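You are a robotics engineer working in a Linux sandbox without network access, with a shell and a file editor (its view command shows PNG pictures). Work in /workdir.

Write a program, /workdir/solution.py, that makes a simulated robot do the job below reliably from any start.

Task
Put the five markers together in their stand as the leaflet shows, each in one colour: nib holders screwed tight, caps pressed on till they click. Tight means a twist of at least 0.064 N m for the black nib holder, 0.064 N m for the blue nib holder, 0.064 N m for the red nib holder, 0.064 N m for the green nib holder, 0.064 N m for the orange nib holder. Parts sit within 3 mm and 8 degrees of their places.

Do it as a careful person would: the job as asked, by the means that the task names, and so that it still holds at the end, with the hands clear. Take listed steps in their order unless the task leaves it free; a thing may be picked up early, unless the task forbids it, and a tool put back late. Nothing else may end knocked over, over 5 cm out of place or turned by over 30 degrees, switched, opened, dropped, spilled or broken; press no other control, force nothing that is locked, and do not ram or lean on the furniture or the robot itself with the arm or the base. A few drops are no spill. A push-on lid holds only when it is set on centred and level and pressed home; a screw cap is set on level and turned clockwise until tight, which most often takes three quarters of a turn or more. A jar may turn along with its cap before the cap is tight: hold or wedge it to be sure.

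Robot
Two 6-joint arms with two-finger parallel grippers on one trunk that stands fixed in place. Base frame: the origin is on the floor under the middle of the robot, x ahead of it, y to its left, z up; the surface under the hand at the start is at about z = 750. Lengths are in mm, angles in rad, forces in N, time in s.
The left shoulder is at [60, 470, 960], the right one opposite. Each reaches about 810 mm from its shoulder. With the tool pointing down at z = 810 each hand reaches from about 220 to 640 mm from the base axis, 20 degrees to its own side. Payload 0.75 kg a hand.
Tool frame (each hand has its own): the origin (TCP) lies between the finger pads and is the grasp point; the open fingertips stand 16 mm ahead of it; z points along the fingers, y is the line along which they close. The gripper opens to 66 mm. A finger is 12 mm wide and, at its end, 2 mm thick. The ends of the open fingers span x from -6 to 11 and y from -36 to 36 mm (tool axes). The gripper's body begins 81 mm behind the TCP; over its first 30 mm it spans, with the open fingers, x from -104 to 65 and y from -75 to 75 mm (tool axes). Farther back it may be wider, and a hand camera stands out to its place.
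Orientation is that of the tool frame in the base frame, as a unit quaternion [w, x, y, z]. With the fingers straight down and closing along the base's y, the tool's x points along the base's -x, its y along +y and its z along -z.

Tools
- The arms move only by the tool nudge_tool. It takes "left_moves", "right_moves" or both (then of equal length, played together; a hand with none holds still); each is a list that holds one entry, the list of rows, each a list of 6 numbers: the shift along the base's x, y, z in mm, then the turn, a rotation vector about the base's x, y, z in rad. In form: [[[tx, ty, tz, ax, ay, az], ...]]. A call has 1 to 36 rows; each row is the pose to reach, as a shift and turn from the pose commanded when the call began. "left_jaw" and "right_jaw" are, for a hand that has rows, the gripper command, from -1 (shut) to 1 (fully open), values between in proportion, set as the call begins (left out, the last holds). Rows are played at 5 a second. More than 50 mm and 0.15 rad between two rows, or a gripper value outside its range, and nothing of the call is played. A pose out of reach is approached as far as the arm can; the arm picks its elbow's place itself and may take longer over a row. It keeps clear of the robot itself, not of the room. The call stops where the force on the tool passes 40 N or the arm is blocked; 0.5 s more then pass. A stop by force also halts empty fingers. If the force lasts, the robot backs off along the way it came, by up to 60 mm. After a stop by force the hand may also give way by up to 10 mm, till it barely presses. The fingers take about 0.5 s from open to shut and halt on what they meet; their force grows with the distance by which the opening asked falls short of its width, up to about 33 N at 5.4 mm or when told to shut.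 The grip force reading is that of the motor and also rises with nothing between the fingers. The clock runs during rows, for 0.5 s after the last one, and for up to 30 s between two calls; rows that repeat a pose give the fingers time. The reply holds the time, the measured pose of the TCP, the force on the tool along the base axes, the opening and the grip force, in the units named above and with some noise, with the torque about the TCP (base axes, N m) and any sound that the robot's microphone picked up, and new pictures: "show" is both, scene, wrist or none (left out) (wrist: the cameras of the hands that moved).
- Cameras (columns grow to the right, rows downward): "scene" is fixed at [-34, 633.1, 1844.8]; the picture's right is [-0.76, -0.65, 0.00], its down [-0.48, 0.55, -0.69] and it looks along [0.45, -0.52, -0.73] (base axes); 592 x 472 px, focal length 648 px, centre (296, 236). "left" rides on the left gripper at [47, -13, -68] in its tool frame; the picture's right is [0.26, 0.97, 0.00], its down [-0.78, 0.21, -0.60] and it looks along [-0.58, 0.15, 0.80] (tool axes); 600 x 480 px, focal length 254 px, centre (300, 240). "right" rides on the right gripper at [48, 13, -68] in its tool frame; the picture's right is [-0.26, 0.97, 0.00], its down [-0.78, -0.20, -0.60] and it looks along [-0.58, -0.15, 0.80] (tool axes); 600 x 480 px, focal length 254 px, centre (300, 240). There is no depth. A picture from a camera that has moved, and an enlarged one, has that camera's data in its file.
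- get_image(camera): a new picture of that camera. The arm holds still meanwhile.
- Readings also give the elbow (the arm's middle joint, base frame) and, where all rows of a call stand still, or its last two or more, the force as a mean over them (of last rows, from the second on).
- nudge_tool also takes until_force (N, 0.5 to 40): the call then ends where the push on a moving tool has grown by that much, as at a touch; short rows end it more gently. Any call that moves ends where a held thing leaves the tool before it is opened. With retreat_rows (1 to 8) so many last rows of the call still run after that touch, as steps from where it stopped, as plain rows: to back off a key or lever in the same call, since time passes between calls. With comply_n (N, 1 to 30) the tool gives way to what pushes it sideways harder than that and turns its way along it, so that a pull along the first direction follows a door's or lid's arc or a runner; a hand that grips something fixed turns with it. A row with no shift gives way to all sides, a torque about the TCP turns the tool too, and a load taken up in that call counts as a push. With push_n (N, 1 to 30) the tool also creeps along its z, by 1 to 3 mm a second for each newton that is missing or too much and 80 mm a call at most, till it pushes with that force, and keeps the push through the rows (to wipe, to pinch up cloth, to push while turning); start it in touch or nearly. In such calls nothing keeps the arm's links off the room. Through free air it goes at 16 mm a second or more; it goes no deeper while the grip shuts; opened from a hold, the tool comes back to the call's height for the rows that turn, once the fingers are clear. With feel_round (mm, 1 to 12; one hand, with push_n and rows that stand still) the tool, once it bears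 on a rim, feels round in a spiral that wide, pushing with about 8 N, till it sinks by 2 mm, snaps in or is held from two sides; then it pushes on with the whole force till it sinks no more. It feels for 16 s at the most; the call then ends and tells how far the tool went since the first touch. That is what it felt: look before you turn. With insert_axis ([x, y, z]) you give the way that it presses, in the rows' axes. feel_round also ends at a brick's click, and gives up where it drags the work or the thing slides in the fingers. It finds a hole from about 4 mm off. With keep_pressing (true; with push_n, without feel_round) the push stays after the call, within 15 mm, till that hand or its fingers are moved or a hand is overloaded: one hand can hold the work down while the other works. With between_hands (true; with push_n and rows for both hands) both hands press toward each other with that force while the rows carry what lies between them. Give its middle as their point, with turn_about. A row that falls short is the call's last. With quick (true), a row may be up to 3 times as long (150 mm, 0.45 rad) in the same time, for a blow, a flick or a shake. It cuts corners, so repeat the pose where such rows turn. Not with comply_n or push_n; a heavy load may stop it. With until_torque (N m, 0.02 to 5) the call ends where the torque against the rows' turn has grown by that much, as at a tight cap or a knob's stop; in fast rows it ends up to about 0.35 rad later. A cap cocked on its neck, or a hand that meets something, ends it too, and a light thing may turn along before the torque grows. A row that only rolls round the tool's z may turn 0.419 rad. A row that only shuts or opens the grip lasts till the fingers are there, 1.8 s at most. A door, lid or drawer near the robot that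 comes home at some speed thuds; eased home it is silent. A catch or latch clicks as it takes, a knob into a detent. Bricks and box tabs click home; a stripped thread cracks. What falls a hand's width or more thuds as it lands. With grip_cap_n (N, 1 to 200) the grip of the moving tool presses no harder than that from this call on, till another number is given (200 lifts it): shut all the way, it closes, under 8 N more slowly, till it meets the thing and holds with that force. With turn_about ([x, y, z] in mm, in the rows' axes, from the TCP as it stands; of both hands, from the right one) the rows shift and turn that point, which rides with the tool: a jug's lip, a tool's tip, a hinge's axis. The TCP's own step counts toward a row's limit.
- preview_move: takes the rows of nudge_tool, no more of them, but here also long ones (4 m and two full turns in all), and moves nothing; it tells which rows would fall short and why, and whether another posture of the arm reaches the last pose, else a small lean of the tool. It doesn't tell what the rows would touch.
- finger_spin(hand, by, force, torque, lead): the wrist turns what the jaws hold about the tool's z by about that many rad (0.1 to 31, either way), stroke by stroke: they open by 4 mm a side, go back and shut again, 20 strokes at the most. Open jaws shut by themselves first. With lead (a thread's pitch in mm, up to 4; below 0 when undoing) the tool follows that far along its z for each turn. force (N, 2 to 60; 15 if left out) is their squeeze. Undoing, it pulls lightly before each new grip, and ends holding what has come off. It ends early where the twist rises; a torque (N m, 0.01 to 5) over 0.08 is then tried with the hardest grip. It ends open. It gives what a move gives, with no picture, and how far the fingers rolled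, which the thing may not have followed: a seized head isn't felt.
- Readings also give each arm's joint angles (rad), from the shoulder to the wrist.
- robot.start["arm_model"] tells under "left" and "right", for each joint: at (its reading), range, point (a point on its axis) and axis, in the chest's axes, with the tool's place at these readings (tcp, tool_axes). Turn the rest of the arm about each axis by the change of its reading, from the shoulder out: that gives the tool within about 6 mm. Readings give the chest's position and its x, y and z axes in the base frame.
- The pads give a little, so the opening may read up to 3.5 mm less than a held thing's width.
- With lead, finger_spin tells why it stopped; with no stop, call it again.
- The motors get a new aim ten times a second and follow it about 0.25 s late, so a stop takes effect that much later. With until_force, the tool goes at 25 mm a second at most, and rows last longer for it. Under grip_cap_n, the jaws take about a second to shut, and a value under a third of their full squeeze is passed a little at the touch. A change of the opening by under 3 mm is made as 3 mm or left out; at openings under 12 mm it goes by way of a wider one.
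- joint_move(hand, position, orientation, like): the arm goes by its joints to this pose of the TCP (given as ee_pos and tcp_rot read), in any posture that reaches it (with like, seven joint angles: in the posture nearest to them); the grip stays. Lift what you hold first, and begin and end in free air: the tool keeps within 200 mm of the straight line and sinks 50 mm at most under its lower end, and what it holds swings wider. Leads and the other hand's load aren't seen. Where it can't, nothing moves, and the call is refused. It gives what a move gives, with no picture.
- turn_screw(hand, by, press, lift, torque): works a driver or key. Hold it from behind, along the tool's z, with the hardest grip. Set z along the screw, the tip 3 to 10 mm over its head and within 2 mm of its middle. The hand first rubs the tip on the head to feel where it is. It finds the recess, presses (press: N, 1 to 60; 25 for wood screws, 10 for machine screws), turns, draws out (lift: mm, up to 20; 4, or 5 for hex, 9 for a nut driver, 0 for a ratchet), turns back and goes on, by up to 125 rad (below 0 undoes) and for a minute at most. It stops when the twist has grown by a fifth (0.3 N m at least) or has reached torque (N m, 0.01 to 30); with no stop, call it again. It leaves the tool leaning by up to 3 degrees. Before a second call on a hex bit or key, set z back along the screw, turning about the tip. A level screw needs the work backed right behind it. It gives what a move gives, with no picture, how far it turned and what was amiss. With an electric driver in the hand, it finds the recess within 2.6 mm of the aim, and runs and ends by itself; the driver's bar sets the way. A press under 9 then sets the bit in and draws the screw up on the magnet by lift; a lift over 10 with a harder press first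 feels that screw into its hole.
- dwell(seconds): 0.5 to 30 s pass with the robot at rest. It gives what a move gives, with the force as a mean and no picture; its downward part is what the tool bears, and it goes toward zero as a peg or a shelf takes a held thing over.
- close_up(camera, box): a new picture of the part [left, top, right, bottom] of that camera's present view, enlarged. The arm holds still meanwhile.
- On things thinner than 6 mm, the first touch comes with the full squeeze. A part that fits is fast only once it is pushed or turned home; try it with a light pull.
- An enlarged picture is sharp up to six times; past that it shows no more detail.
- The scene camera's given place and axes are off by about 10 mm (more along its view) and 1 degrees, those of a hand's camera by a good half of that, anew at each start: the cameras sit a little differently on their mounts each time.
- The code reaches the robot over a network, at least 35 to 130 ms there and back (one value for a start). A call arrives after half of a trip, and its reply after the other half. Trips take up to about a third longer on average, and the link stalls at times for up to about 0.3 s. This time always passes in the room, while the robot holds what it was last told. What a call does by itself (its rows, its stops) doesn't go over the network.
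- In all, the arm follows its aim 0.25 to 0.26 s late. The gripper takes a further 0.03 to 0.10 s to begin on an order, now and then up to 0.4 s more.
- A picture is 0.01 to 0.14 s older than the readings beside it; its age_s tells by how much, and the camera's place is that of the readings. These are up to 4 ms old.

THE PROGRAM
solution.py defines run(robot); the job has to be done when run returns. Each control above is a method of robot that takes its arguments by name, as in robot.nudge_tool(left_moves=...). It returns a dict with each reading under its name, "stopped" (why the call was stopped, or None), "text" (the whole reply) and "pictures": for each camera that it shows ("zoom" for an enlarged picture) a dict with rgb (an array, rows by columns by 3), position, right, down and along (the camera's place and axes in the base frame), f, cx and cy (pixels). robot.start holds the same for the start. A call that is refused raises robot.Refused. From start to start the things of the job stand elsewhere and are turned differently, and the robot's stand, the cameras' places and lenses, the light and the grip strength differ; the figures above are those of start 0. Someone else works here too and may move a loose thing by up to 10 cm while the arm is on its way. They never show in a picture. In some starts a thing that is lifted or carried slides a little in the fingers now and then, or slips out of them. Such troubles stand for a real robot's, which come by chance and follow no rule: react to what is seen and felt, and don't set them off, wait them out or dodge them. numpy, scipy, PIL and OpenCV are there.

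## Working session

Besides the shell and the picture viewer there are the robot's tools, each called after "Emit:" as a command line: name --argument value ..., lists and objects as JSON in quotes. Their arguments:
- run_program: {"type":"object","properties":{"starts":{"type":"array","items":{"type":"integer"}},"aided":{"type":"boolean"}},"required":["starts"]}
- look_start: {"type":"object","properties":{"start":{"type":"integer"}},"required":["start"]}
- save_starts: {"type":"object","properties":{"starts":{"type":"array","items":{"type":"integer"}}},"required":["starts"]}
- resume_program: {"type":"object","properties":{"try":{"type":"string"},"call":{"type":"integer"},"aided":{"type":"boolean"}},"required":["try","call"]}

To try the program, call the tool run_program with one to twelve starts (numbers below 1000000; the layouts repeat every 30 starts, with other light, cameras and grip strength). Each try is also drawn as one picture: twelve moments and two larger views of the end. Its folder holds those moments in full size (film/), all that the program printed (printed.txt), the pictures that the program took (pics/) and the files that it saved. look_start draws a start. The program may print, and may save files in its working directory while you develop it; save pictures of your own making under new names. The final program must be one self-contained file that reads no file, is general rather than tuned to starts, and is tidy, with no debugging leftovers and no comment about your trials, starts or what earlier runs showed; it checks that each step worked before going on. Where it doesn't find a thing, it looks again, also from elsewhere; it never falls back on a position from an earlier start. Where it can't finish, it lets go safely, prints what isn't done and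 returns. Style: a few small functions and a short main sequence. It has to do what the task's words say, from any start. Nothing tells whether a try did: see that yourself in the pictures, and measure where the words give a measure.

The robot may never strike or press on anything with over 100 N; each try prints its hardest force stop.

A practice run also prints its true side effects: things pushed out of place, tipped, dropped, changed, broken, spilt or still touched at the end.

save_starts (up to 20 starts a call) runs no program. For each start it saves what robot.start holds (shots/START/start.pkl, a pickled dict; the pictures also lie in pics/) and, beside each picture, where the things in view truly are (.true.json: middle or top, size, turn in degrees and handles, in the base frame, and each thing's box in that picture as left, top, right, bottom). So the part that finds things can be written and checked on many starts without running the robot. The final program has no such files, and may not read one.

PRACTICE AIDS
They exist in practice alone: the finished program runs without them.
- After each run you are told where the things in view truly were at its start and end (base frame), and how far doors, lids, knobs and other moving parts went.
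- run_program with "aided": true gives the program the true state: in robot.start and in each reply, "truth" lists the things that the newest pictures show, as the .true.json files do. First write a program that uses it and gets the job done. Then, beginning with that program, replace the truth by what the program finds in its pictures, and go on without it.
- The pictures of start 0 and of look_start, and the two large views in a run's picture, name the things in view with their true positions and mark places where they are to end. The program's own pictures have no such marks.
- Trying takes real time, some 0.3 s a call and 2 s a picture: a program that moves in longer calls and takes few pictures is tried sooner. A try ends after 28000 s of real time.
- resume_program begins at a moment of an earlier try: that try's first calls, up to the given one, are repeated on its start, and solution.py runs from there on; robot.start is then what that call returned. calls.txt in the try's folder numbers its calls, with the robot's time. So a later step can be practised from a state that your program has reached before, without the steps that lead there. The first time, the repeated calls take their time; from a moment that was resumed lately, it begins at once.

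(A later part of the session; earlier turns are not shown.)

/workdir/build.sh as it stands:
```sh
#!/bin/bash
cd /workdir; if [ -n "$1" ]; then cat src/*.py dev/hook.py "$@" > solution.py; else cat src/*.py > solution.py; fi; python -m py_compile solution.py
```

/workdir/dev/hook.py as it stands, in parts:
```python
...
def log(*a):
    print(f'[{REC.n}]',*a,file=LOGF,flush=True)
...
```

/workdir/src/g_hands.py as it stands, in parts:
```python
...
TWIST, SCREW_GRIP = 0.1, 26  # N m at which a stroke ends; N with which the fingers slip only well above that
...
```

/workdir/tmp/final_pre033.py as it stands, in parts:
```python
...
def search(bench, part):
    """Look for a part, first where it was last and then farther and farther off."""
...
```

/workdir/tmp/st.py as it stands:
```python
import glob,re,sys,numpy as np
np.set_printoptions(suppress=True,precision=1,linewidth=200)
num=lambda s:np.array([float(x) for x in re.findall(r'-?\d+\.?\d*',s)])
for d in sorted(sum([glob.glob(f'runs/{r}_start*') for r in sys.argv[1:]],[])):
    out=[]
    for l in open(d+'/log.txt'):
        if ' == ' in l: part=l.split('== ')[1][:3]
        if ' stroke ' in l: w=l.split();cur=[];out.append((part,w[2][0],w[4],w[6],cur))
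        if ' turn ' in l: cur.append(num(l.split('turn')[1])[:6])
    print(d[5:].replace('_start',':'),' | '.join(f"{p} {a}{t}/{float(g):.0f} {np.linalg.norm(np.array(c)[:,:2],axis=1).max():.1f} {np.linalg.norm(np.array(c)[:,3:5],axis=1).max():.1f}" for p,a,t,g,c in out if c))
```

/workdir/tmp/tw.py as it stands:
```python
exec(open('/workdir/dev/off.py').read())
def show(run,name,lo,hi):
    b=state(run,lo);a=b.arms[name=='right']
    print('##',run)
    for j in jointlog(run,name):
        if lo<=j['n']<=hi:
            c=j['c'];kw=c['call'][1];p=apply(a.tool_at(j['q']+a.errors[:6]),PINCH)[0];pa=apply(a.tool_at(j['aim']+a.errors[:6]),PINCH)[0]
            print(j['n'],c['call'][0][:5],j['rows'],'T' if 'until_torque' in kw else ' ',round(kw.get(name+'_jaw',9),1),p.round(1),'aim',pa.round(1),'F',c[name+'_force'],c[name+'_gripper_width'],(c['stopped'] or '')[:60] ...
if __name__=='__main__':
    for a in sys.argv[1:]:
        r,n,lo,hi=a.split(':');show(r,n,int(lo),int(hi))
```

Emit:
run_program --starts '[332,335,340,317,318,319,320,321,325,342]'

```text
start 332: the program ran to its end; ended at 2803 s after 1516 calls; force stops 0; side effects: none; picture: runs/036_start332/film.png
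truly, at the start (base frame, mm): black barrel middle [440.0, 210.0, 794.0], turned -162.0 degrees; black ink cartridge middle [562.0, 260.0, 800.0], turned -90.0 degrees; blue barrel middle [614.0, 340.0, 799.0], turned -90.0 degrees; blue ink cartridge middle [406.0, 260.0, 800.0], turned -90.0 degrees; red barrel middle [406.0, 340.0, 799.0], turned -90.0 degrees; red ink cartridge middle [614.0, 260.0, 800.0], turned -90.0 degrees; green barrel middle [458.0, 340.0, 799.0], turned -90.0 degrees; green ink cartridge middle [510.0, 260.0, 800.0], turned -90.0 degrees; orange barrel middle [695.0, 331.0, 794.0], turned -27.0 degrees; orange ink cartridge middle [458.0, 260.0, 800.0], turned -90.0 degrees; black nib holder middle [601.0, -125.0, 777.0], turned -160.0 degrees; black marker cap middle [614.0, -340.0, 777.0], turned -90.0 degrees; blue nib holder middle [386.0, -24.0, 777.0], turned -108.0 degrees; blue marker cap middle [572.0, -395.0, 760.0], turned -177.0 degrees; red nib holder middle [704.0, -326.0, 777.0], turned 69.0 degrees; red marker cap middle [387.0, 39.0, 769.0], turned -61.0 degrees
truly, at the end (base frame, mm): black barrel middle [515.0, 116.0, 804.0], turned 0.0 degrees; black ink cartridge middle [515.0, 116.0, 815.0], turned -101.0 degrees; blue barrel middle [515.0, 58.0, 804.0], turned 180.0 degrees; blue ink cartridge middle [515.0, 58.0, 815.0], turned 168.0 degrees; red barrel middle [515.0, 0.0, 804.0], turned -180.0 degrees; red ink cartridge middle [515.0, -1.0, 815.0], turned -57.0 degrees; green barrel middle [515.0, -58.0, 804.0], turned -180.0 degrees; green ink cartridge middle [515.0, -59.0, 815.0], turned -34.0 degrees; orange barrel middle [514.0, -116.0, 804.0], turned 180.0 degrees; orange ink cartridge middle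 [515.0, -117.0, 815.0], turned -147.0 degrees; black nib holder middle [515.0, 116.0, 868.0], turned -98.0 degrees; black marker cap middle [515.0, 116.0, 884.0], turned -20.0 degrees; blue nib holder middle [515.0, 58.0, 868.0], turned -177.0 degrees; blue marker cap middle [515.0, 58.0, 884.0], turned -52.0 degrees; red nib holder middle [515.0, 0.0, 868.0], turned 90.0 degrees; red marker cap middle [515.0, 0.0, 884.0], turned -20.0 degrees
All five markers are assembled.

start 335: the program ran to its end; ended at 2825 s after 1518 calls; force stops 0; side effects: none; picture: runs/036_start335/film.png
truly, at the start (base frame, mm): black barrel middle [537.0, 406.0, 794.0], turned 40.0 degrees; black ink cartridge middle [562.0, 260.0, 800.0], turned -90.0 degrees; blue barrel middle [614.0, 340.0, 799.0], turned -90.0 degrees; blue ink cartridge middle [406.0, 260.0, 800.0], turned -90.0 degrees; red barrel middle [406.0, 340.0, 799.0], turned -90.0 degrees; red ink cartridge middle [614.0, 260.0, 800.0], turned -90.0 degrees; green barrel middle [458.0, 340.0, 799.0], turned -90.0 degrees; green ink cartridge middle [510.0, 260.0, 800.0], turned -90.0 degrees; orange barrel middle [682.0, 361.0, 794.0], turned 91.0 degrees; orange ink cartridge middle [458.0, 260.0, 800.0], turned -90.0 degrees; black nib holder middle [714.0, -380.0, 777.0], turned 180.0 degrees; black marker cap middle [614.0, -340.0, 777.0], turned -90.0 degrees; blue nib holder middle [630.0, -254.0, 785.0], turned -134.0 degrees; blue marker cap middle [403.0, -227.0, 777.0], turned -8.0 degrees; red nib holder middle [387.0, -155.0, 777.0], turned 36.0 degrees; green nib holder middle [553.0, -188.0, 777.0], turned -140.0 degrees
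truly, at the end (base frame, mm): black barrel middle [515.0, 116.0, 804.0], turned -90.0 degrees; black ink cartridge middle [515.0, 116.0, 815.0], turned -83.0 degrees; blue barrel middle [515.0, 58.0, 804.0], turned -90.0 degrees; blue ink cartridge middle [514.0, 59.0, 815.0], turned 170.0 degrees; red barrel middle [515.0, 0.0, 804.0], turned -180.0 degrees; red ink cartridge middle [514.0, 0.0, 815.0], turned -62.0 degrees; green barrel middle [515.0, -58.0, 804.0], turned 180.0 degrees; orange barrel middle [515.0, -116.0, 804.0], turned -90.0 degrees; orange ink cartridge middle [515.0, -117.0, 815.0], turned -141.0 degrees; blue nib holder middle [515.0, 58.0, 868.0], turned -155.0 degrees; blue marker cap middle [515.0, 58.0, 884.0], turned 102.0 degrees; red nib holder middle [515.0, 0.0, 868.0], turned 111.0 degrees; red marker cap middle [515.0, 0.0, 884.0], turned -45.0 degrees; green nib holder middle [515.0, -58.0, 868.0], turned -135.0 degrees; green marker cap middle [515.0, -58.0, 884.0], turned 33.0 degrees; orange nib holder middle [515.0, -116.0, 868.0], turned -44.0 degrees
All five markers are assembled.

start 340: the program ran to its end; ended at 2874 s after 1557 calls; force stops 0; side effects: none; picture: runs/036_start340/film.png
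truly, at the start (base frame, mm): black barrel middle [386.0, 130.0, 794.0], turned 40.0 degrees; black ink cartridge middle [562.0, 210.0, 800.0], turned -90.0 degrees; blue barrel middle [614.0, 290.0, 799.0], turned -90.0 degrees; blue ink cartridge middle [406.0, 210.0, 800.0], turned -90.0 degrees; red barrel middle [406.0, 290.0, 799.0], turned -90.0 degrees; red ink cartridge middle [614.0, 210.0, 800.0], turned -90.0 degrees; green barrel middle [458.0, 290.0, 799.0], turned -90.0 degrees; green ink cartridge middle [510.0, 210.0, 800.0], turned -90.0 degrees; orange barrel middle [640.0, 101.0, 794.0], turned -127.0 degrees; orange ink cartridge middle [458.0, 210.0, 800.0], turned -90.0 degrees; black nib holder middle [692.0, -334.0, 777.0], turned -81.0 degrees; black marker cap middle [614.0, -390.0, 777.0], turned -90.0 degrees; blue nib holder middle [682.0, -461.0, 777.0], turned 23.0 degrees; blue marker cap middle [424.0, -157.0, 769.0], turned 60.0 degrees; red nib holder middle [569.0, -325.0, 785.0], turned -122.0 degrees; red marker cap middle [607.0, -451.0, 760.0], turned -11.0 degrees
truly, at the end (base frame, mm): black barrel middle [515.0, 66.0, 804.0], turned -90.0 degrees; blue barrel middle [515.0, 8.0, 804.0], turned -90.0 degrees; red barrel middle [515.0, -50.0, 804.0], turned 180.0 degrees; green barrel middle [515.0, -108.0, 804.0], turned -90.0 degrees; orange barrel middle [515.0, -166.0, 804.0], turned 90.0 degrees; black nib holder middle [515.0, 66.0, 868.0], turned 72.0 degrees; black marker cap middle [515.0, 66.0, 884.0], turned -91.0 degrees; blue nib holder middle [515.0, 8.0, 868.0], turned -3.0 degrees; blue marker cap middle [515.0, 8.0, 884.0], turned 108.0 degrees; red nib holder middle [515.0, -50.0, 868.0], turned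 -117.0 degrees; red marker cap middle [515.0, -50.0, 884.0], turned 67.0 degrees; green nib holder middle [515.0, -108.0, 868.0], turned 62.0 degrees; green marker cap middle [515.0, -108.0, 884.0], turned -100.0 degrees; orange nib holder middle [515.0, -166.0, 868.0], turned -39.0 degrees; orange marker cap middle [515.0, -166.0, 884.0], turned 145.0 degrees; peg board middle [511.0, -350.0, 759.0], turned -90.0 degrees
All five markers are assembled.

start 317: the program ran to its end; ended at 2650 s after 1492 calls; force stops 0; side effects: none; picture: runs/036_start317/film.png
truly, at the start (base frame, mm): black barrel middle [680.0, 383.0, 794.0], turned -99.0 degrees; black ink cartridge middle [562.0, 260.0, 800.0], turned -90.0 degrees; blue barrel middle [614.0, 340.0, 799.0], turned -90.0 degrees; blue ink cartridge middle [406.0, 260.0, 800.0], turned -90.0 degrees; red barrel middle [406.0, 340.0, 799.0], turned -90.0 degrees; red ink cartridge middle [614.0, 260.0, 800.0], turned -90.0 degrees; green barrel middle [458.0, 340.0, 799.0], turned -90.0 degrees; green ink cartridge middle [510.0, 260.0, 800.0], turned -90.0 degrees; orange barrel middle [631.0, 132.0, 794.0], turned 49.0 degrees; orange ink cartridge middle [458.0, 260.0, 800.0], turned -90.0 degrees; black nib holder middle [561.0, -415.0, 777.0], turned -175.0 degrees; black marker cap middle [614.0, -340.0, 777.0], turned -90.0 degrees; blue nib holder middle [438.0, -47.0, 777.0], turned 176.0 degrees; blue marker cap middle [512.0, -408.0, 769.0], turned 58.0 degrees; red nib holder middle [761.0, -368.0, 777.0], turned 72.0 degrees; red marker cap middle [378.0, -195.0, 769.0], turned 171.0 degrees
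truly, at the end (base frame, mm): black barrel middle [515.0, 116.0, 804.0], turned 180.0 degrees; black ink cartridge middle [515.0, 117.0, 815.0], turned -102.0 degrees; blue barrel middle [515.0, 58.0, 804.0], turned 180.0 degrees; red barrel middle [515.0, 0.0, 804.0], turned -90.0 degrees; red ink cartridge middle [515.0, 0.0, 815.0], turned -65.0 degrees; green barrel middle [515.0, -58.0, 804.0], turned 180.0 degrees; green ink cartridge middle [515.0, -58.0, 815.0], turned -34.0 degrees; orange barrel middle [515.0, -116.0, 804.0], turned 0.0 degrees; orange ink cartridge middle [515.0, -116.0, 815.0], turned 170.0 degrees; black nib holder middle [515.0, 116.0, 868.0], turned -35.0 degrees; black marker cap middle [515.0, 116.0, 884.0], turned 77.0 degrees; blue nib holder middle [515.0, 58.0, 868.0], turned 152.0 degrees; blue marker cap middle [515.0, 58.0, 884.0], turned 37.0 degrees; red nib holder middle [515.0, 0.0, 868.0], turned 87.0 degrees; red marker cap middle [515.0, 0.0, 884.0], turned 112.0 degrees; green nib holder middle [515.0, -58.0, 868.0], turned 148.0 degrees
All five markers are assembled.

start 318: the program ran to its end; ended at 2729 s after 1505 calls; force stops 0; side effects: none; picture: runs/036_start318/film.png
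truly, at the start (base frame, mm): black barrel middle [376.0, 428.0, 794.0], turned -142.0 degrees; black ink cartridge middle [562.0, 260.0, 800.0], turned -90.0 degrees; blue barrel middle [614.0, 340.0, 799.0], turned -90.0 degrees; blue ink cartridge middle [406.0, 260.0, 800.0], turned -90.0 degrees; red barrel middle [406.0, 340.0, 799.0], turned -90.0 degrees; red ink cartridge middle [614.0, 260.0, 800.0], turned -90.0 degrees; green barrel middle [458.0, 340.0, 799.0], turned -90.0 degrees; green ink cartridge middle [510.0, 260.0, 800.0], turned -90.0 degrees; orange barrel middle [626.0, 125.0, 794.0], turned -71.0 degrees; orange ink cartridge middle [458.0, 260.0, 800.0], turned -90.0 degrees; black nib holder middle [594.0, -141.0, 777.0], turned -164.0 degrees; black marker cap middle [614.0, -340.0, 777.0], turned -90.0 degrees; blue nib holder middle [395.0, 23.0, 777.0], turned -42.0 degrees; blue marker cap middle [494.0, -392.0, 769.0], turned -100.0 degrees; red nib holder middle [549.0, -411.0, 777.0], turned -58.0 degrees; red marker cap middle [674.0, -294.0, 769.0], turned 69.0 degrees
truly, at the end (base frame, mm): black barrel middle [515.0, 116.0, 804.0], turned 90.0 degrees; black ink cartridge middle [515.0, 116.0, 815.0], turned -100.0 degrees; blue barrel middle [515.0, 58.0, 804.0], turned -90.0 degrees; blue ink cartridge middle [514.0, 58.0, 815.0], turned 147.0 degrees; red barrel middle [515.0, 0.0, 804.0], turned 180.0 degrees; red ink cartridge middle [514.0, 0.0, 815.0], turned -70.0 degrees; green barrel middle [515.0, -58.0, 804.0], turned -180.0 degrees; green ink cartridge middle [514.0, -58.0, 815.0], turned -57.0 degrees; orange barrel middle [515.0, -116.0, 804.0], turned 180.0 degrees; orange ink cartridge middle [515.0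, -117.0, 815.0], turned 179.0 degrees; black nib holder middle [515.0, 116.0, 868.0], turned -106.0 degrees; black marker cap middle [515.0, 116.0, 884.0], turned -9.0 degrees; blue nib holder middle [515.0, 58.0, 868.0], turned -13.0 degrees; blue marker cap middle [515.0, 58.0, 884.0], turned -97.0 degrees; red nib holder middle [515.0, 0.0, 868.0], turned -61.0 degrees; red marker cap middle [515.0, 0.0, 884.0], turned 144.0 degrees
All five markers are assembled.

start 319: the program ran to its end; ended at 3002 s after 1595 calls; force stops 0; side effects: none; picture: runs/036_start319/film.png
truly, at the start (base frame, mm): black barrel middle [714.0, 264.0, 794.0], turned -55.0 degrees; black ink cartridge middle [558.0, 268.0, 800.0], turned -90.0 degrees; blue barrel middle [610.0, 348.0, 799.0], turned -90.0 degrees; blue ink cartridge middle [402.0, 268.0, 800.0], turned -90.0 degrees; red barrel middle [402.0, 348.0, 799.0], turned -90.0 degrees; red ink cartridge middle [610.0, 268.0, 800.0], turned -90.0 degrees; green barrel middle [454.0, 348.0, 799.0], turned -90.0 degrees; green ink cartridge middle [506.0, 268.0, 800.0], turned -90.0 degrees; orange barrel middle [427.0, 48.0, 794.0], turned -31.0 degrees; orange ink cartridge middle [454.0, 268.0, 800.0], turned -90.0 degrees; black nib holder middle [716.0, -323.0, 777.0], turned 16.0 degrees; black marker cap middle [618.0, -336.0, 777.0], turned -90.0 degrees; blue nib holder middle [499.0, -403.0, 777.0], turned 164.0 degrees; blue marker cap middle [439.0, -286.0, 777.0], turned 106.0 degrees; red nib holder middle [378.0, 37.0, 777.0], turned -3.0 degrees; red marker cap middle [761.0, -310.0, 769.0], turned -74.0 degrees
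truly, at the end (base frame, mm): red barrel middle [515.0, 0.0, 804.0], turned 180.0 degrees; green barrel middle [515.0, -58.0, 804.0], turned -180.0 degrees; orange barrel middle [515.0, -116.0, 804.0], turned 0.0 degrees; black marker cap middle [515.0, 116.0, 884.0], turned 118.0 degrees; blue nib holder middle [515.0, 58.0, 868.0], turned 109.0 degrees; blue marker cap middle [515.0, 58.0, 884.0], turned -113.0 degrees; red nib holder middle [515.0, 0.0, 868.0], turned -61.0 degrees; red marker cap middle [515.0, 0.0, 884.0], turned -68.0 degrees; green nib holder middle [515.0, -58.0, 868.0], turned 137.0 degrees; green marker cap middle [515.0, -58.0, 884.0], turned -127.0 degrees; orange nib holder middle [515.0, -116.0, 868.0], turned 18.0 degrees; orange marker cap middle [515.0, -116.0, 884.0], turned 91.0 degrees; barrel rack middle [507.0, 308.0, 762.0], turned -90.0 degrees; peg board middle [515.0, -296.0, 759.0], turned -90.0 degrees
All five markers are assembled.

start 320: the program ran to its end; ended at 2685 s after 1466 calls; force stops 0; side effects: none; picture: runs/036_start320/film.png
truly, at the start (base frame, mm): black barrel middle [775.0, 373.0, 794.0], turned 65.0 degrees; black ink cartridge middle [562.0, 260.0, 800.0], turned -90.0 degrees; blue barrel middle [614.0, 340.0, 799.0], turned -90.0 degrees; blue ink cartridge middle [406.0, 260.0, 800.0], turned -90.0 degrees; red barrel middle [406.0, 340.0, 799.0], turned -90.0 degrees; red ink cartridge middle [614.0, 260.0, 800.0], turned -90.0 degrees; green barrel middle [458.0, 340.0, 799.0], turned -90.0 degrees; green ink cartridge middle [510.0, 260.0, 800.0], turned -90.0 degrees; orange barrel middle [391.0, 20.0, 794.0], turned 61.0 degrees; orange ink cartridge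 middle [458.0, 260.0, 800.0], turned -90.0 degrees; black nib holder middle [626.0, -105.0, 777.0], turned 1.0 degrees; black marker cap middle [614.0, -340.0, 777.0], turned -90.0 degrees; blue nib holder middle [543.0, -393.0, 777.0], turned -22.0 degrees; blue marker cap middle [733.0, -254.0, 769.0], turned 69.0 degrees; red nib holder middle [462.0, -408.0, 777.0], turned 69.0 degrees; red marker cap middle [394.0, -407.0, 769.0], turned -169.0 degrees
truly, at the end (base frame, mm): black barrel middle [515.0, 116.0, 804.0], turned 90.0 degrees; black ink cartridge middle [515.0, 116.0, 815.0], turned -78.0 degrees; blue barrel middle [515.0, 58.0, 804.0], turned -90.0 degrees; blue ink cartridge middle [515.0, 57.0, 815.0], turned 169.0 degrees; red barrel middle [515.0, 0.0, 804.0], turned -180.0 degrees; red ink cartridge middle [514.0, 0.0, 815.0], turned -55.0 degrees; green barrel middle [515.0, -58.0, 804.0], turned -180.0 degrees; green ink cartridge middle [515.0, -58.0, 815.0], turned -33.0 degrees; orange barrel middle [514.0, -116.0, 804.0], turned 90.0 degrees; orange ink cartridge middle [515.0, -116.0, 815.0], turned -147.0 degrees; black nib holder middle [515.0, 116.0, 868.0], turned 83.0 degrees; black marker cap middle [515.0, 116.0, 884.0], turned -15.0 degrees; blue nib holder middle [515.0, 58.0, 868.0], turned -85.0 degrees; blue marker cap middle [515.0, 58.0, 884.0], turned 103.0 degrees; red nib holder middle [515.0, 0.0, 868.0], turned 46.0 degrees; red marker cap middle [515.0, 0.0, 884.0], turned 164.0 degrees
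All five markers are assembled.

start 321: the program ran to its end; ended at 2732 s after 1502 calls; force stops 0; side effects: none; picture: runs/036_start321/film.png
truly, at the start (base frame, mm): black barrel middle [433.0, 69.0, 794.0], turned 0.0 degrees; black ink cartridge middle [549.0, 252.0, 800.0], turned -97.0 degrees; blue barrel middle [611.0, 325.0, 799.0], turned -97.0 degrees; blue ink cartridge middle [394.0, 271.0, 800.0], turned -97.0 degrees; red barrel middle [404.0, 350.0, 799.0], turned -97.0 degrees; red ink cartridge middle [601.0, 246.0, 800.0], turned -97.0 degrees; green barrel middle [456.0, 344.0, 799.0], turned -97.0 degrees; green ink cartridge middle [498.0, 258.0, 800.0], turned -97.0 degrees; orange barrel middle [714.0, 345.0, 794.0], turned -167.0 degrees; orange ink cartridge middle [446.0, 265.0, 800.0], turned -97.0 degrees; black nib holder middle [766.0, -245.0, 777.0], turned 56.0 degrees; black marker cap middle [614.0, -340.0, 777.0], turned -90.0 degrees; blue nib holder middle [671.0, -313.0, 777.0], turned 42.0 degrees; blue marker cap middle [520.0, -395.0, 760.0], turned -1.0 degrees; red nib holder middle [716.0, -255.0, 777.0], turned -160.0 degrees; red marker cap middle [400.0, -204.0, 760.0], turned -3.0 degrees
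truly, at the end (base frame, mm): black barrel middle [515.0, 116.0, 804.0], turned -90.0 degrees; black ink cartridge middle [515.0, 116.0, 815.0], turned -101.0 degrees; blue barrel middle [515.0, 58.0, 804.0], turned 180.0 degrees; blue ink cartridge middle [514.0, 58.0, 815.0], turned 146.0 degrees; red barrel middle [515.0, 0.0, 804.0], turned -90.0 degrees; red ink cartridge middle [515.0, -1.0, 815.0], turned -56.0 degrees; green barrel middle [515.0, -58.0, 804.0], turned -90.0 degrees; green ink cartridge middle [515.0, -59.0, 815.0], turned -33.0 degrees; orange barrel middle [515.0, -116.0, 804.0], turned 0.0 degrees; orange ink cartridge middle [514.0, -116.0, 815.0], turned 169.0 degrees; black nib holder middle [515.0, 116.0, 868.0], turned 169.0 degrees; black marker cap middle [515.0, 116.0, 884.0], turned -9.0 degrees; blue nib holder middle [515.0, 58.0, 868.0], turned 113.0 degrees; blue marker cap middle [515.0, 58.0, 884.0], turned 91.0 degrees; red nib holder middle [515.0, 0.0, 868.0], turned -140.0 degrees; red marker cap middle [515.0, 0.0, 884.0], turned -107.0 degrees
All five markers are assembled.

start 325: the program ran to its end; ended at 2740 s after 1496 calls; force stops 0; side effects: none; picture: runs/036_start325/film.png
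truly, at the start (base frame, mm): black barrel middle [469.0, 369.0, 794.0], turned 82.0 degrees; black ink cartridge middle [553.0, 204.0, 800.0], turned -97.0 degrees; blue barrel middle [614.0, 277.0, 799.0], turned -97.0 degrees; blue ink cartridge middle [398.0, 222.0, 800.0], turned -97.0 degrees; red barrel middle [407.0, 301.0, 799.0], turned -97.0 degrees; red ink cartridge middle [604.0, 197.0, 800.0], turned -97.0 degrees; green barrel middle [459.0, 295.0, 799.0], turned -97.0 degrees; green ink cartridge middle [501.0, 210.0, 800.0], turned -97.0 degrees; orange barrel middle [603.0, 52.0, 794.0], turned 137.0 degrees; orange ink cartridge middle [449.0, 216.0, 800.0], turned -97.0 degrees; black nib holder middle [447.0, -502.0, 761.0], turned -148.0 degrees; black marker cap middle [614.0, -390.0, 777.0], turned -90.0 degrees; blue nib holder middle [639.0, -163.0, 777.0], turned 35.0 degrees; blue marker cap middle [564.0, -244.0, 769.0], turned 3.0 degrees; red nib holder middle [390.0, -457.0, 777.0], turned -13.0 degrees; red marker cap middle [375.0, -136.0, 769.0], turned -55.0 degrees
truly, at the end (base frame, mm): black ink cartridge middle [514.0, 66.0, 815.0], turned -91.0 degrees; blue barrel middle [515.0, 8.0, 804.0], turned -90.0 degrees; blue ink cartridge middle [514.0, 7.0, 815.0], turned 168.0 degrees; red barrel middle [515.0, -50.0, 804.0], turned -90.0 degrees; red ink cartridge middle [515.0, -50.0, 815.0], turned -58.0 degrees; green barrel middle [515.0, -108.0, 804.0], turned -90.0 degrees; green ink cartridge middle [515.0, -109.0, 815.0], turned -33.0 degrees; orange barrel middle [515.0, -166.0, 804.0], turned 90.0 degrees; orange ink cartridge middle [515.0, -166.0, 815.0], turned -123.0 degrees; black nib holder middle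 [515.0, 66.0, 868.0], turned -134.0 degrees; black marker cap middle [515.0, 66.0, 884.0], turned 4.0 degrees; blue nib holder middle [515.0, 8.0, 868.0], turned -24.0 degrees; blue marker cap middle [515.0, 8.0, 884.0], turned -8.0 degrees; red marker cap middle [515.0, -50.0, 884.0], turned -109.0 degrees; green nib holder middle [515.0, -108.0, 868.0], turned 176.0 degrees; orange nib holder middle [515.0, -166.0, 868.0], turned 104.0 degrees
All five markers are assembled.

start 342: the program ran to its end; ended at 2815 s after 1517 calls; force stops 0; side effects: none; picture: runs/036_start342/film.png
truly, at the start (base frame, mm): black barrel middle [506.0, 468.0, 794.0], turned -4.0 degrees; black ink cartridge middle [562.0, 310.0, 800.0], turned -90.0 degrees; blue barrel middle [614.0, 390.0, 799.0], turned -90.0 degrees; blue ink cartridge middle [406.0, 310.0, 800.0], turned -90.0 degrees; red barrel middle [406.0, 390.0, 799.0], turned -90.0 degrees; red ink cartridge middle [614.0, 310.0, 800.0], turned -90.0 degrees; green barrel middle [458.0, 390.0, 799.0], turned -90.0 degrees; green ink cartridge middle [510.0, 310.0, 800.0], turned -90.0 degrees; orange barrel middle [728.0, 314.0, 794.0], turned 50.0 degrees; orange ink cartridge middle [458.0, 310.0, 800.0], turned -90.0 degrees; black nib holder middle [401.0, 38.0, 777.0], turned -124.0 degrees; black marker cap middle [614.0, -290.0, 777.0], turned -90.0 degrees; blue nib holder middle [607.0, -230.0, 785.0], turned 15.0 degrees; blue marker cap middle [555.0, -146.0, 769.0], turned 129.0 degrees; red nib holder middle [600.0, -55.0, 777.0], turned -89.0 degrees; red marker cap middle [552.0, -316.0, 777.0], turned 158.0 degrees
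truly, at the end (base frame, mm): black barrel middle [515.0, 166.0, 804.0], turned 0.0 degrees; black ink cartridge middle [515.0, 166.0, 815.0], turned -101.0 degrees; blue barrel middle [515.0, 108.0, 804.0], turned -180.0 degrees; blue ink cartridge middle [514.0, 108.0, 815.0], turned 146.0 degrees; red barrel middle [515.0, 50.0, 804.0], turned 1.0 degrees; red ink cartridge middle [514.0, 50.0, 815.0], turned -77.0 degrees; green barrel middle [515.0, -8.0, 804.0], turned 0.0 degrees; green ink cartridge middle [515.0, -9.0, 815.0], turned -33.0 degrees; orange barrel middle [515.0, -66.0, 804.0], turned -90.0 degrees; orange ink cartridge middle [515.0, -66.0, 815.0], turned 11.0 degrees; black nib holder middle [515.0, 166.0, 868.0], turned 151.0 degrees; black marker cap middle [515.0, 166.0, 884.0], turned -19.0 degrees; blue nib holder middle [515.0, 108.0, 868.0], turned 180.0 degrees; blue marker cap middle [515.0, 108.0, 884.0], turned -160.0 degrees; red nib holder middle [515.0, 50.0, 868.0], turned -6.0 degrees; red marker cap middle [515.0, 50.0, 884.0], turned -113.0 degrees
All five markers are assembled.
```

```bash
cd /workdir && ./sm 036 200; python tmp/st.py 036; cat > tmp/sc.py <<'E'
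import glob,re,sys
for d in sorted(glob.glob(f'runs/{sys.argv[1]}_start*')):
    out=[];cur=None
    for l in open(d+'/log.txt'):
        if ' stroke ' in l: cur=[];out.append(cur)
        m=re.search(r'turn \[.*\] \[.*\] (-?\d+) [\d.]+ [\d.]+ ?(TWIST (-?[\d.]+))?',l)
        if m: cur.append((-int(m[1]),m[3]))
    def f(c):
        k=[i for i,x in enumerate(c) if x[1]];k=k[0] if k else len(c)
        return f"{sum(a for a,t in c[:k])} "+' '.join(f"{a}{'T' if t else ''}" for a,t in c[k:])
    print(d[-3:],' | '.join(f(c) for c in out))
E
python tmp/sc.py 036; grep -h "heard" runs/036_start*/log.txt | cut -d' ' -f2- | sort | uniq -c; grep -h " gap " runs/036_start*/log.txt | awk '{k=$4; v=$NF; if(!(k in lo)||v<lo[k])lo[k]=v; if(!(k in hi)||v>hi[k])hi[k]=v; n[k]++} END{for(k in n)print k,n[k],lo[k],hi[k]}'
```

```text
#### 036_start317
[1492] == END t 2650 wall 3634 cpu 138
#### 036_start318
[1261] == blue cap 
[1266] ! TROUBLE it is not where it was
[1269] ! search blue cap
[1290] ! found [-74.7 -401.3 -2.1]
[1505] == END t 2729 wall 3761 cpu 118
#### 036_start319
[1380] == black cap 
[1414] ! TROUBLE it is not where it was
[1417] ! search black cap
[1454] ! found [-225.7 -12.4 8.6] axis[-0.9 -0.3 0. ]
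[1473] lower 12 [-0. 0.7 1.7] [-0.1 0.2 0.4] ! BLOCKED [-11.7 -22.8 24.8]
[1595] == END t 3002 wall 4063 cpu 138
#### 036_start320
[1466] == END t 2685 wall 3770 cpu 106
#### 036_start321
[1502] == END t 2732 wall 3924 cpu 147
#### 036_start325
[1496] == END t 2740 wall 3698 cpu 183
#### 036_start332
[1516] == END t 2803 wall 3757 cpu 113
#### 036_start335
[1518] == END t 2825 wall 4029 cpu 160
#### 036_start340
[193] == blue barrel 
[214] ! slid True [-0.8 1.1 -6.5 -1.6 0.8 -0.2]
[1395] == black cap 
[1429] ! TROUBLE it is not where it was
[1432] ! search black cap
[1466] ! found [-155. 3.6 -0.7]
[1557] == END t 2874 wall 3870 cpu 149
#### 036_start342
[1517] == END t 2815 wall 3943 cpu 113
036:317 red r35/60 2.3 3.0 | blu l30/98 2.1 4.1 | gre r30/90 1.9 3.8 | bla l30/112 4.4 3.8 | ora r30/120 1.3 4.1
036:318 red l35/68 2.3 3.1 | blu l30/98 1.9 3.8 | gre r30/90 4.5 4.6 | bla l30/120 1.4 2.3 | ora r30/120 1.4 3.2
036:319 red l40/75 2.1 3.3 | blu l30/98 2.1 3.4 | gre r30/90 2.5 2.5 | bla l35/120 1.8 2.8 | bla l35/120 1.1 2.1 | ora r30/112 5.1 3.3
036:320 red l40/75 2.6 3.3 | blu l30/98 1.7 3.6 | gre r30/90 2.7 4.0 | bla l30/112 2.3 2.6 | ora r35/120 1.9 5.0
036:321 red l40/75 2.3 3.5 | blu l30/90 1.5 3.0 | gre r35/105 1.5 4.0 | bla l30/112 1.7 2.4 | ora r30/112 1.8 4.0
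036:325 red r30/82 1.4 2.8 | blu l35/75 2.3 2.5 | gre r30/112 1.0 3.5 | bla l30/105 1.7 2.9 | ora r30/128 2.4 2.8
036:332 red r40/75 1.7 3.1 | blu l30/82 2.1 2.5 | gre r30/98 2.7 3.9 | bla l30/112 1.6 3.4 | ora r30/120 1.8 3.8
036:335 red l40/75 2.0 3.5 | blu l30/90 1.4 3.2 | gre r35/105 1.5 2.9 | bla l30/120 1.8 2.3 | ora r35/120 1.1 3.2
036:340 red r30/75 3.1 4.0 | blu l40/82 2.8 4.3 | gre r30/112 1.7 5.0 | bla l35/105 2.7 3.7 | ora r30/128 1.8 4.5
036:342 red l30/82 2.5 2.9 | blu l30/112 3.3 3.8 | gre r40/75 2.5 2.6 | bla l30/128 1.8 2.5 | ora r30/98 1.5 3.3
317 1079 16T 13T | 1072 29T 14T | 1081 14T 10T | 1013 69T 18T | 1080 27T 32T
318 1081 25T 6T | 1109 8T 2T | 993 87T 16T | 1119 5T 6T | 961 120T 30T
319 1051 37T 4T | 1152 16T 15T | 1080 26T 22T | 1119 10T 37 10T 37 37 7T 37 37 8T | 37 7T 8T | 1014 74T 34T
320 1050 38T 19T | 1116 24T 23T | 994 90T 14T | 1015 82T 4T | 1080 16T 15T
321 1096 31T 29T | 1081 15T 5T | 1093 16T 7T | 1097 5T 7T | 1012 70T 24T
325 1069 24T 14T | 1095 3T 4T | 1009 82T 4T | 1051 33T 4T | 1093 5T 6T
332 1051 34T 17T | 1073 24T 18T | 1074 24T 28T | 1095 11T 5T | 960 120T 30T
335 1056 42T 3T | 994 90T 10T | 1052 43T 36 35T 36 31T 32T | 1083 13T 2T | 1116 6T 6T
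340 1050 43T 4T | 1072 26T 24T | 1009 69T 21T | 1096 13T 8T | 1094 19T 4T
342 1070 33T 3T | 1013 80T 3T | 1096 19T 37 18T 18T | 1098 21T 21T | 1108 22T 20T
     50 heard snap
barrel 50 -1.0395612105527334 0.08984837542702628
cap 50 -1.1624752715071054 0.25573023165095776
cartridge 50 -0.7029156249854296 0.02403340503069984
nib 50 -1.0481011388186943 0.020122139883483214
```

```bash
cd /workdir && ./build.sh && cp solution.py tmp/final_036.py && grep -c "" solution.py && grep -n "open(\|print(\|pickle\|truth\|dev only" solution.py; ./lg 036_start319 | awk '/== black cap/{f=1} /== orange cap/{f=0} f' | cut -c1-150 | grep -v sighting | head -40; ./sv 036_start319 5 300 1380-1416 1446-1460
```

```text
1591
1591:    print("Not done: " + ", ".join(left) if left else "All five markers are assembled.")
[1380] == black cap t 2630 wall 3675 cpu 122
[1380] grasp right tilt 30 at 28.0 q [0.4 1. 1.2 -0.6 0.7 1.2] cost [0.6] [103.5 -336.1 7.5]
[1392] lower 5 [-0.3 -0. 0.6] [-0.1 0. 0.4] 
[1394] stop RELAY [-181.9 0.2 0. ] q [0.9 0.9 1.3 0.7 0.8 -1.5] cost [0.7] open 18.5
[1401] #276 fitted 0.95 like 0.83 [-0.1 0.2 -2.5 0.6 0.2 -0. ]
[1401] #277 fitted 0.74 like 0.75 [0. -0.8 -0.1 -0.2 -0. 0. ]
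[1407] lower 5 [-0.9 -0.5 0.9] [-0.4 0.2 0.3] 
[1410] grasp left tilt 30 at 28.0 q [-0.9 0.9 1.3 -0.7 0.7 1.5] cost [0.7] [-181.9 0.2 0. ]
[1414] ! TROUBLE it is not where it was
[1417] ! search black cap
[1444] cand black cap 1s 0.62 [-225.5 -12.6 8. ] axis[-0.9 -0.3 0. ]
[1454] ! found [-225.7 -12.4 8.6] axis[-0.9 -0.3 0. ]
[1454] grasp right tilt 110 at 18.0 q [1. 1.2 0.9 0.2 1.4 -2.5] cost [1.7] [-225.7 -12.4 8.6] axis[-0.9 -0.3 0. ]
[1473] lower 12 [-0. 0.7 1.7] [-0.1 0.2 0.4] ! BLOCKED [-11.7 -22.8 24.8]
[1480] lower 6 [-0.4 0.6 -0. ] [0.1 0.1 0.2] 
[1482] stop RELAY [-195.7 -13.6 10.4] axis[0.7 0.7 0. ] q [1.1 0.9 1.3 -0.2 0.6 0.4] cost [1.2] open 18.5
[1488] #290 fitted 0.65 like 0.58 [0.3 -0.3 0.8 -0.4 0.4 0.2]
[1488] #291 fitted 0.51 like 0.55 [-0.3 -0.6 -0.6 -0.1 0.1 -0.4]
[1494] lower 5 [-0.3 -1. 0.1] [-0.4 0.3 0.1] 
[1497] grasp left tilt 55 at 26.0 q [-0.8 1.1 1.1 -0.7 1.1 -1.2] cost [1.6] [-195.7 -13.6 10.4] axis[0.7 0.7 0. ]
[1513] lower 8 [1.3 -0.8 0.8] [-0.4 0. 0.3] 
[1515] stop final [0. 116. 118.] q [-0.4 0.8 1.3 -1.2 0.9 1.8] cost [0.8] open 18.5
[1521] #298 fit_mouth 0.79 like 0.68 [0.1 -0.1 -0. 0.1 -0.4 0. ] [0.4 0.9 0.9] [0.5 0. 0.8]
[1521] #299 fitted 0.88 like 0.84 [0.5 2.9 0.2 0.6 -0.8 -0. ]
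[1521] #300 fitted 0.67 like 0.84 [0.2 -0.2 -0.6 0.5 0.4 0. ]
[1528] lower 6 [0.1 0.5 -1.2] [0.1 -0. 0.2] 
[1530] lower 2 [-0.1 0.6 -0.7] [-0. -0.1 0.2] 
[1534] lower 4 [-0.6 0.2 -0.3] [-0.1 -0. 0. ] 
[1538] heard snap
[1538] press 3 [1.7 -0.4 -1.8 -0.7 -0.5 0.3] [2. 1.6 12.6] True
[1547] #301 height_over_place 0.81 like 0.45 [0.2 -0.1 -0. -0.2 -0.3 0.2] [0.3 0.3 0.3] [-0.3 -0.3 0.4]
[1547] #302 height_over_place 0.83 like 0.57 [-0.1 -0.1 -0.3 0.2 -0.1 0. ]
[1547] #303 height_over_place 0.32 like 0.46 [-0.1 -0.2 -1. 0.1 -0. 0. ]
[1547] #304 height_over_place 0.34 like 0.40 [-0.2 -0.1 -0.3 0.1 0.3 -0. ]
[1547] gap black cap -0.29
```

View /workdir/tmp/m.png

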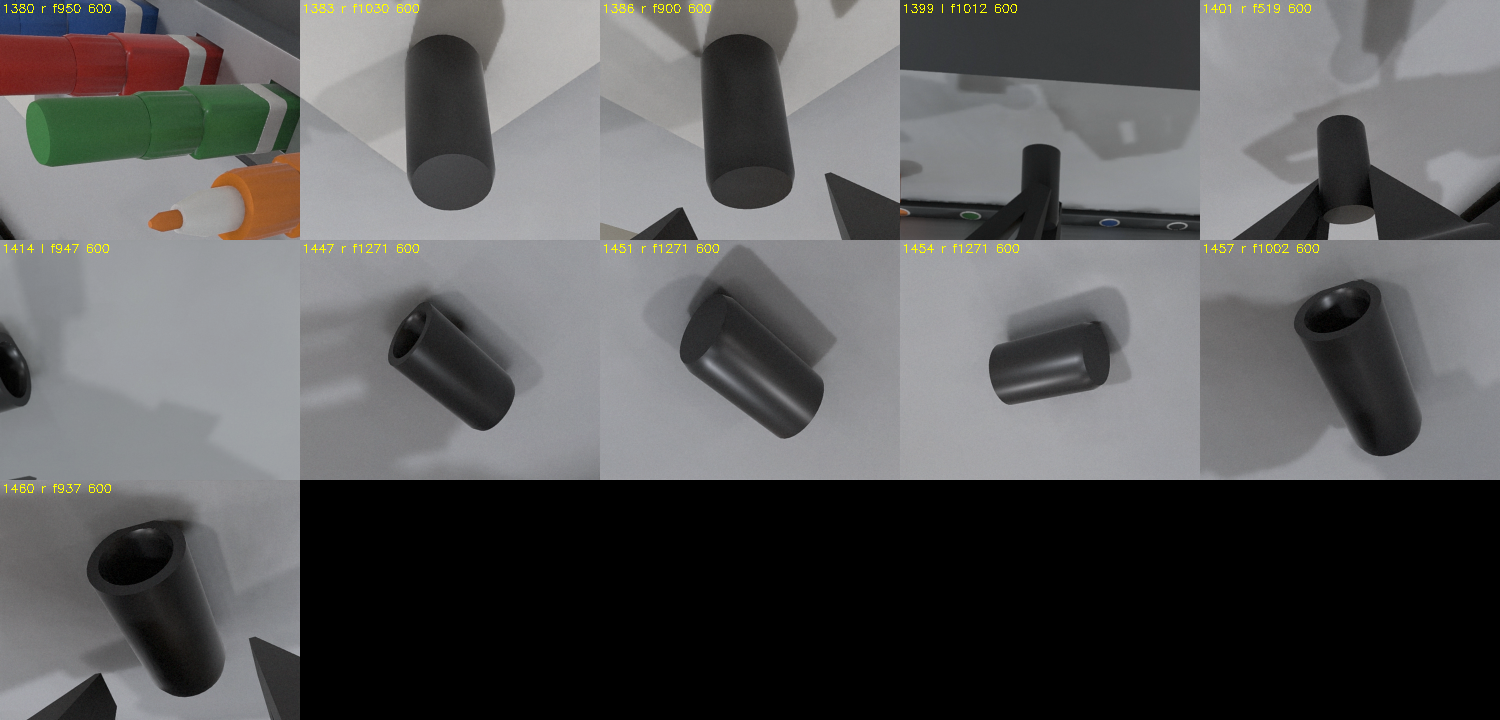

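```bash
cd /workdir && python tmp/tw.py 036_start319:right:1405:1411 036_start340:right:1420:1426; cmp solution.py tmp/final_036.py && echo clean
```

```text
## 036_start319
1405 nudge 1   9 [-181.4    0.6   39.9] aim [-186.2    1.2   31.7] F [2.2, 1.9, 4.5] 18.5 
1406 nudge 1   9 [-182.5    0.3   37.3] aim [-186.5    1.1   28.7] F [2.0, 1.8, 4.8] 18.5 
1407 nudge 1   9 [-182.8   -0.    33.6] aim [-186.3    1.    25.7] F [0.9, 0.0, 5.1] 18.5 
1408 nudge 1   9 [-182.8    0.1   29.6] aim [-186.3    1.    21.7] F [0.8, -0.4, 5.4] 18.5 
1409 nudge 3   0.1 [-182.4    0.6   29.5] aim [-183.5    3.4   30.8] F [2.4, 3.3, -2.2] 34.6 
1410 nudge 7   9 [-180.7    2.5   89. ] aim [-183.1    4.    90.7] F [2.6, 3.7, -1.5] 34.6 
1411 nudge 22   9 [-216.9 -375.4  274.7] aim [-220.4 -377.   265.3] F [-1.0, 0.5, -0.9] 34.6 
## 036_start340
1420 nudge 1   9 [-188.2   49.5   36.3] aim [-191.9   50.3   33.6] F [-0.9, -1.6, 4.0] 18.9 
1421 nudge 1   9 [-188.    49.6   34.1] aim [-192.2   50.1   30.6] F [2.3, 1.5, 4.9] 18.9 
1422 nudge 1   9 [-188.7   48.5   30.7] aim [-192.5   49.9   27.6] F [2.1, 0.9, 3.6] 18.9 
1423 nudge 1   9 [-188.9   49.1   27.6] aim [-192.5   49.9   23.6] F [0.9, 0.5, 5.1] 18.9 
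1424 nudge 3   0.1 [-188.8   49.4   27.5] aim [-187.4   53.3   33.5] F [-2.4, -2.1, -2.8] 35.0 
1425 nudge 7   9 [-187.8   51.7   87. ] aim [-187.3   53.6   93.4] F [-4.9, -5.4, -0.9] 35.0 
1426 nudge 23   9 [-211.3 -321.6  272.6] aim [-215.6 -322.4  269.3] F [3.7, 1.3, 3.6] 35.0 
clean
```

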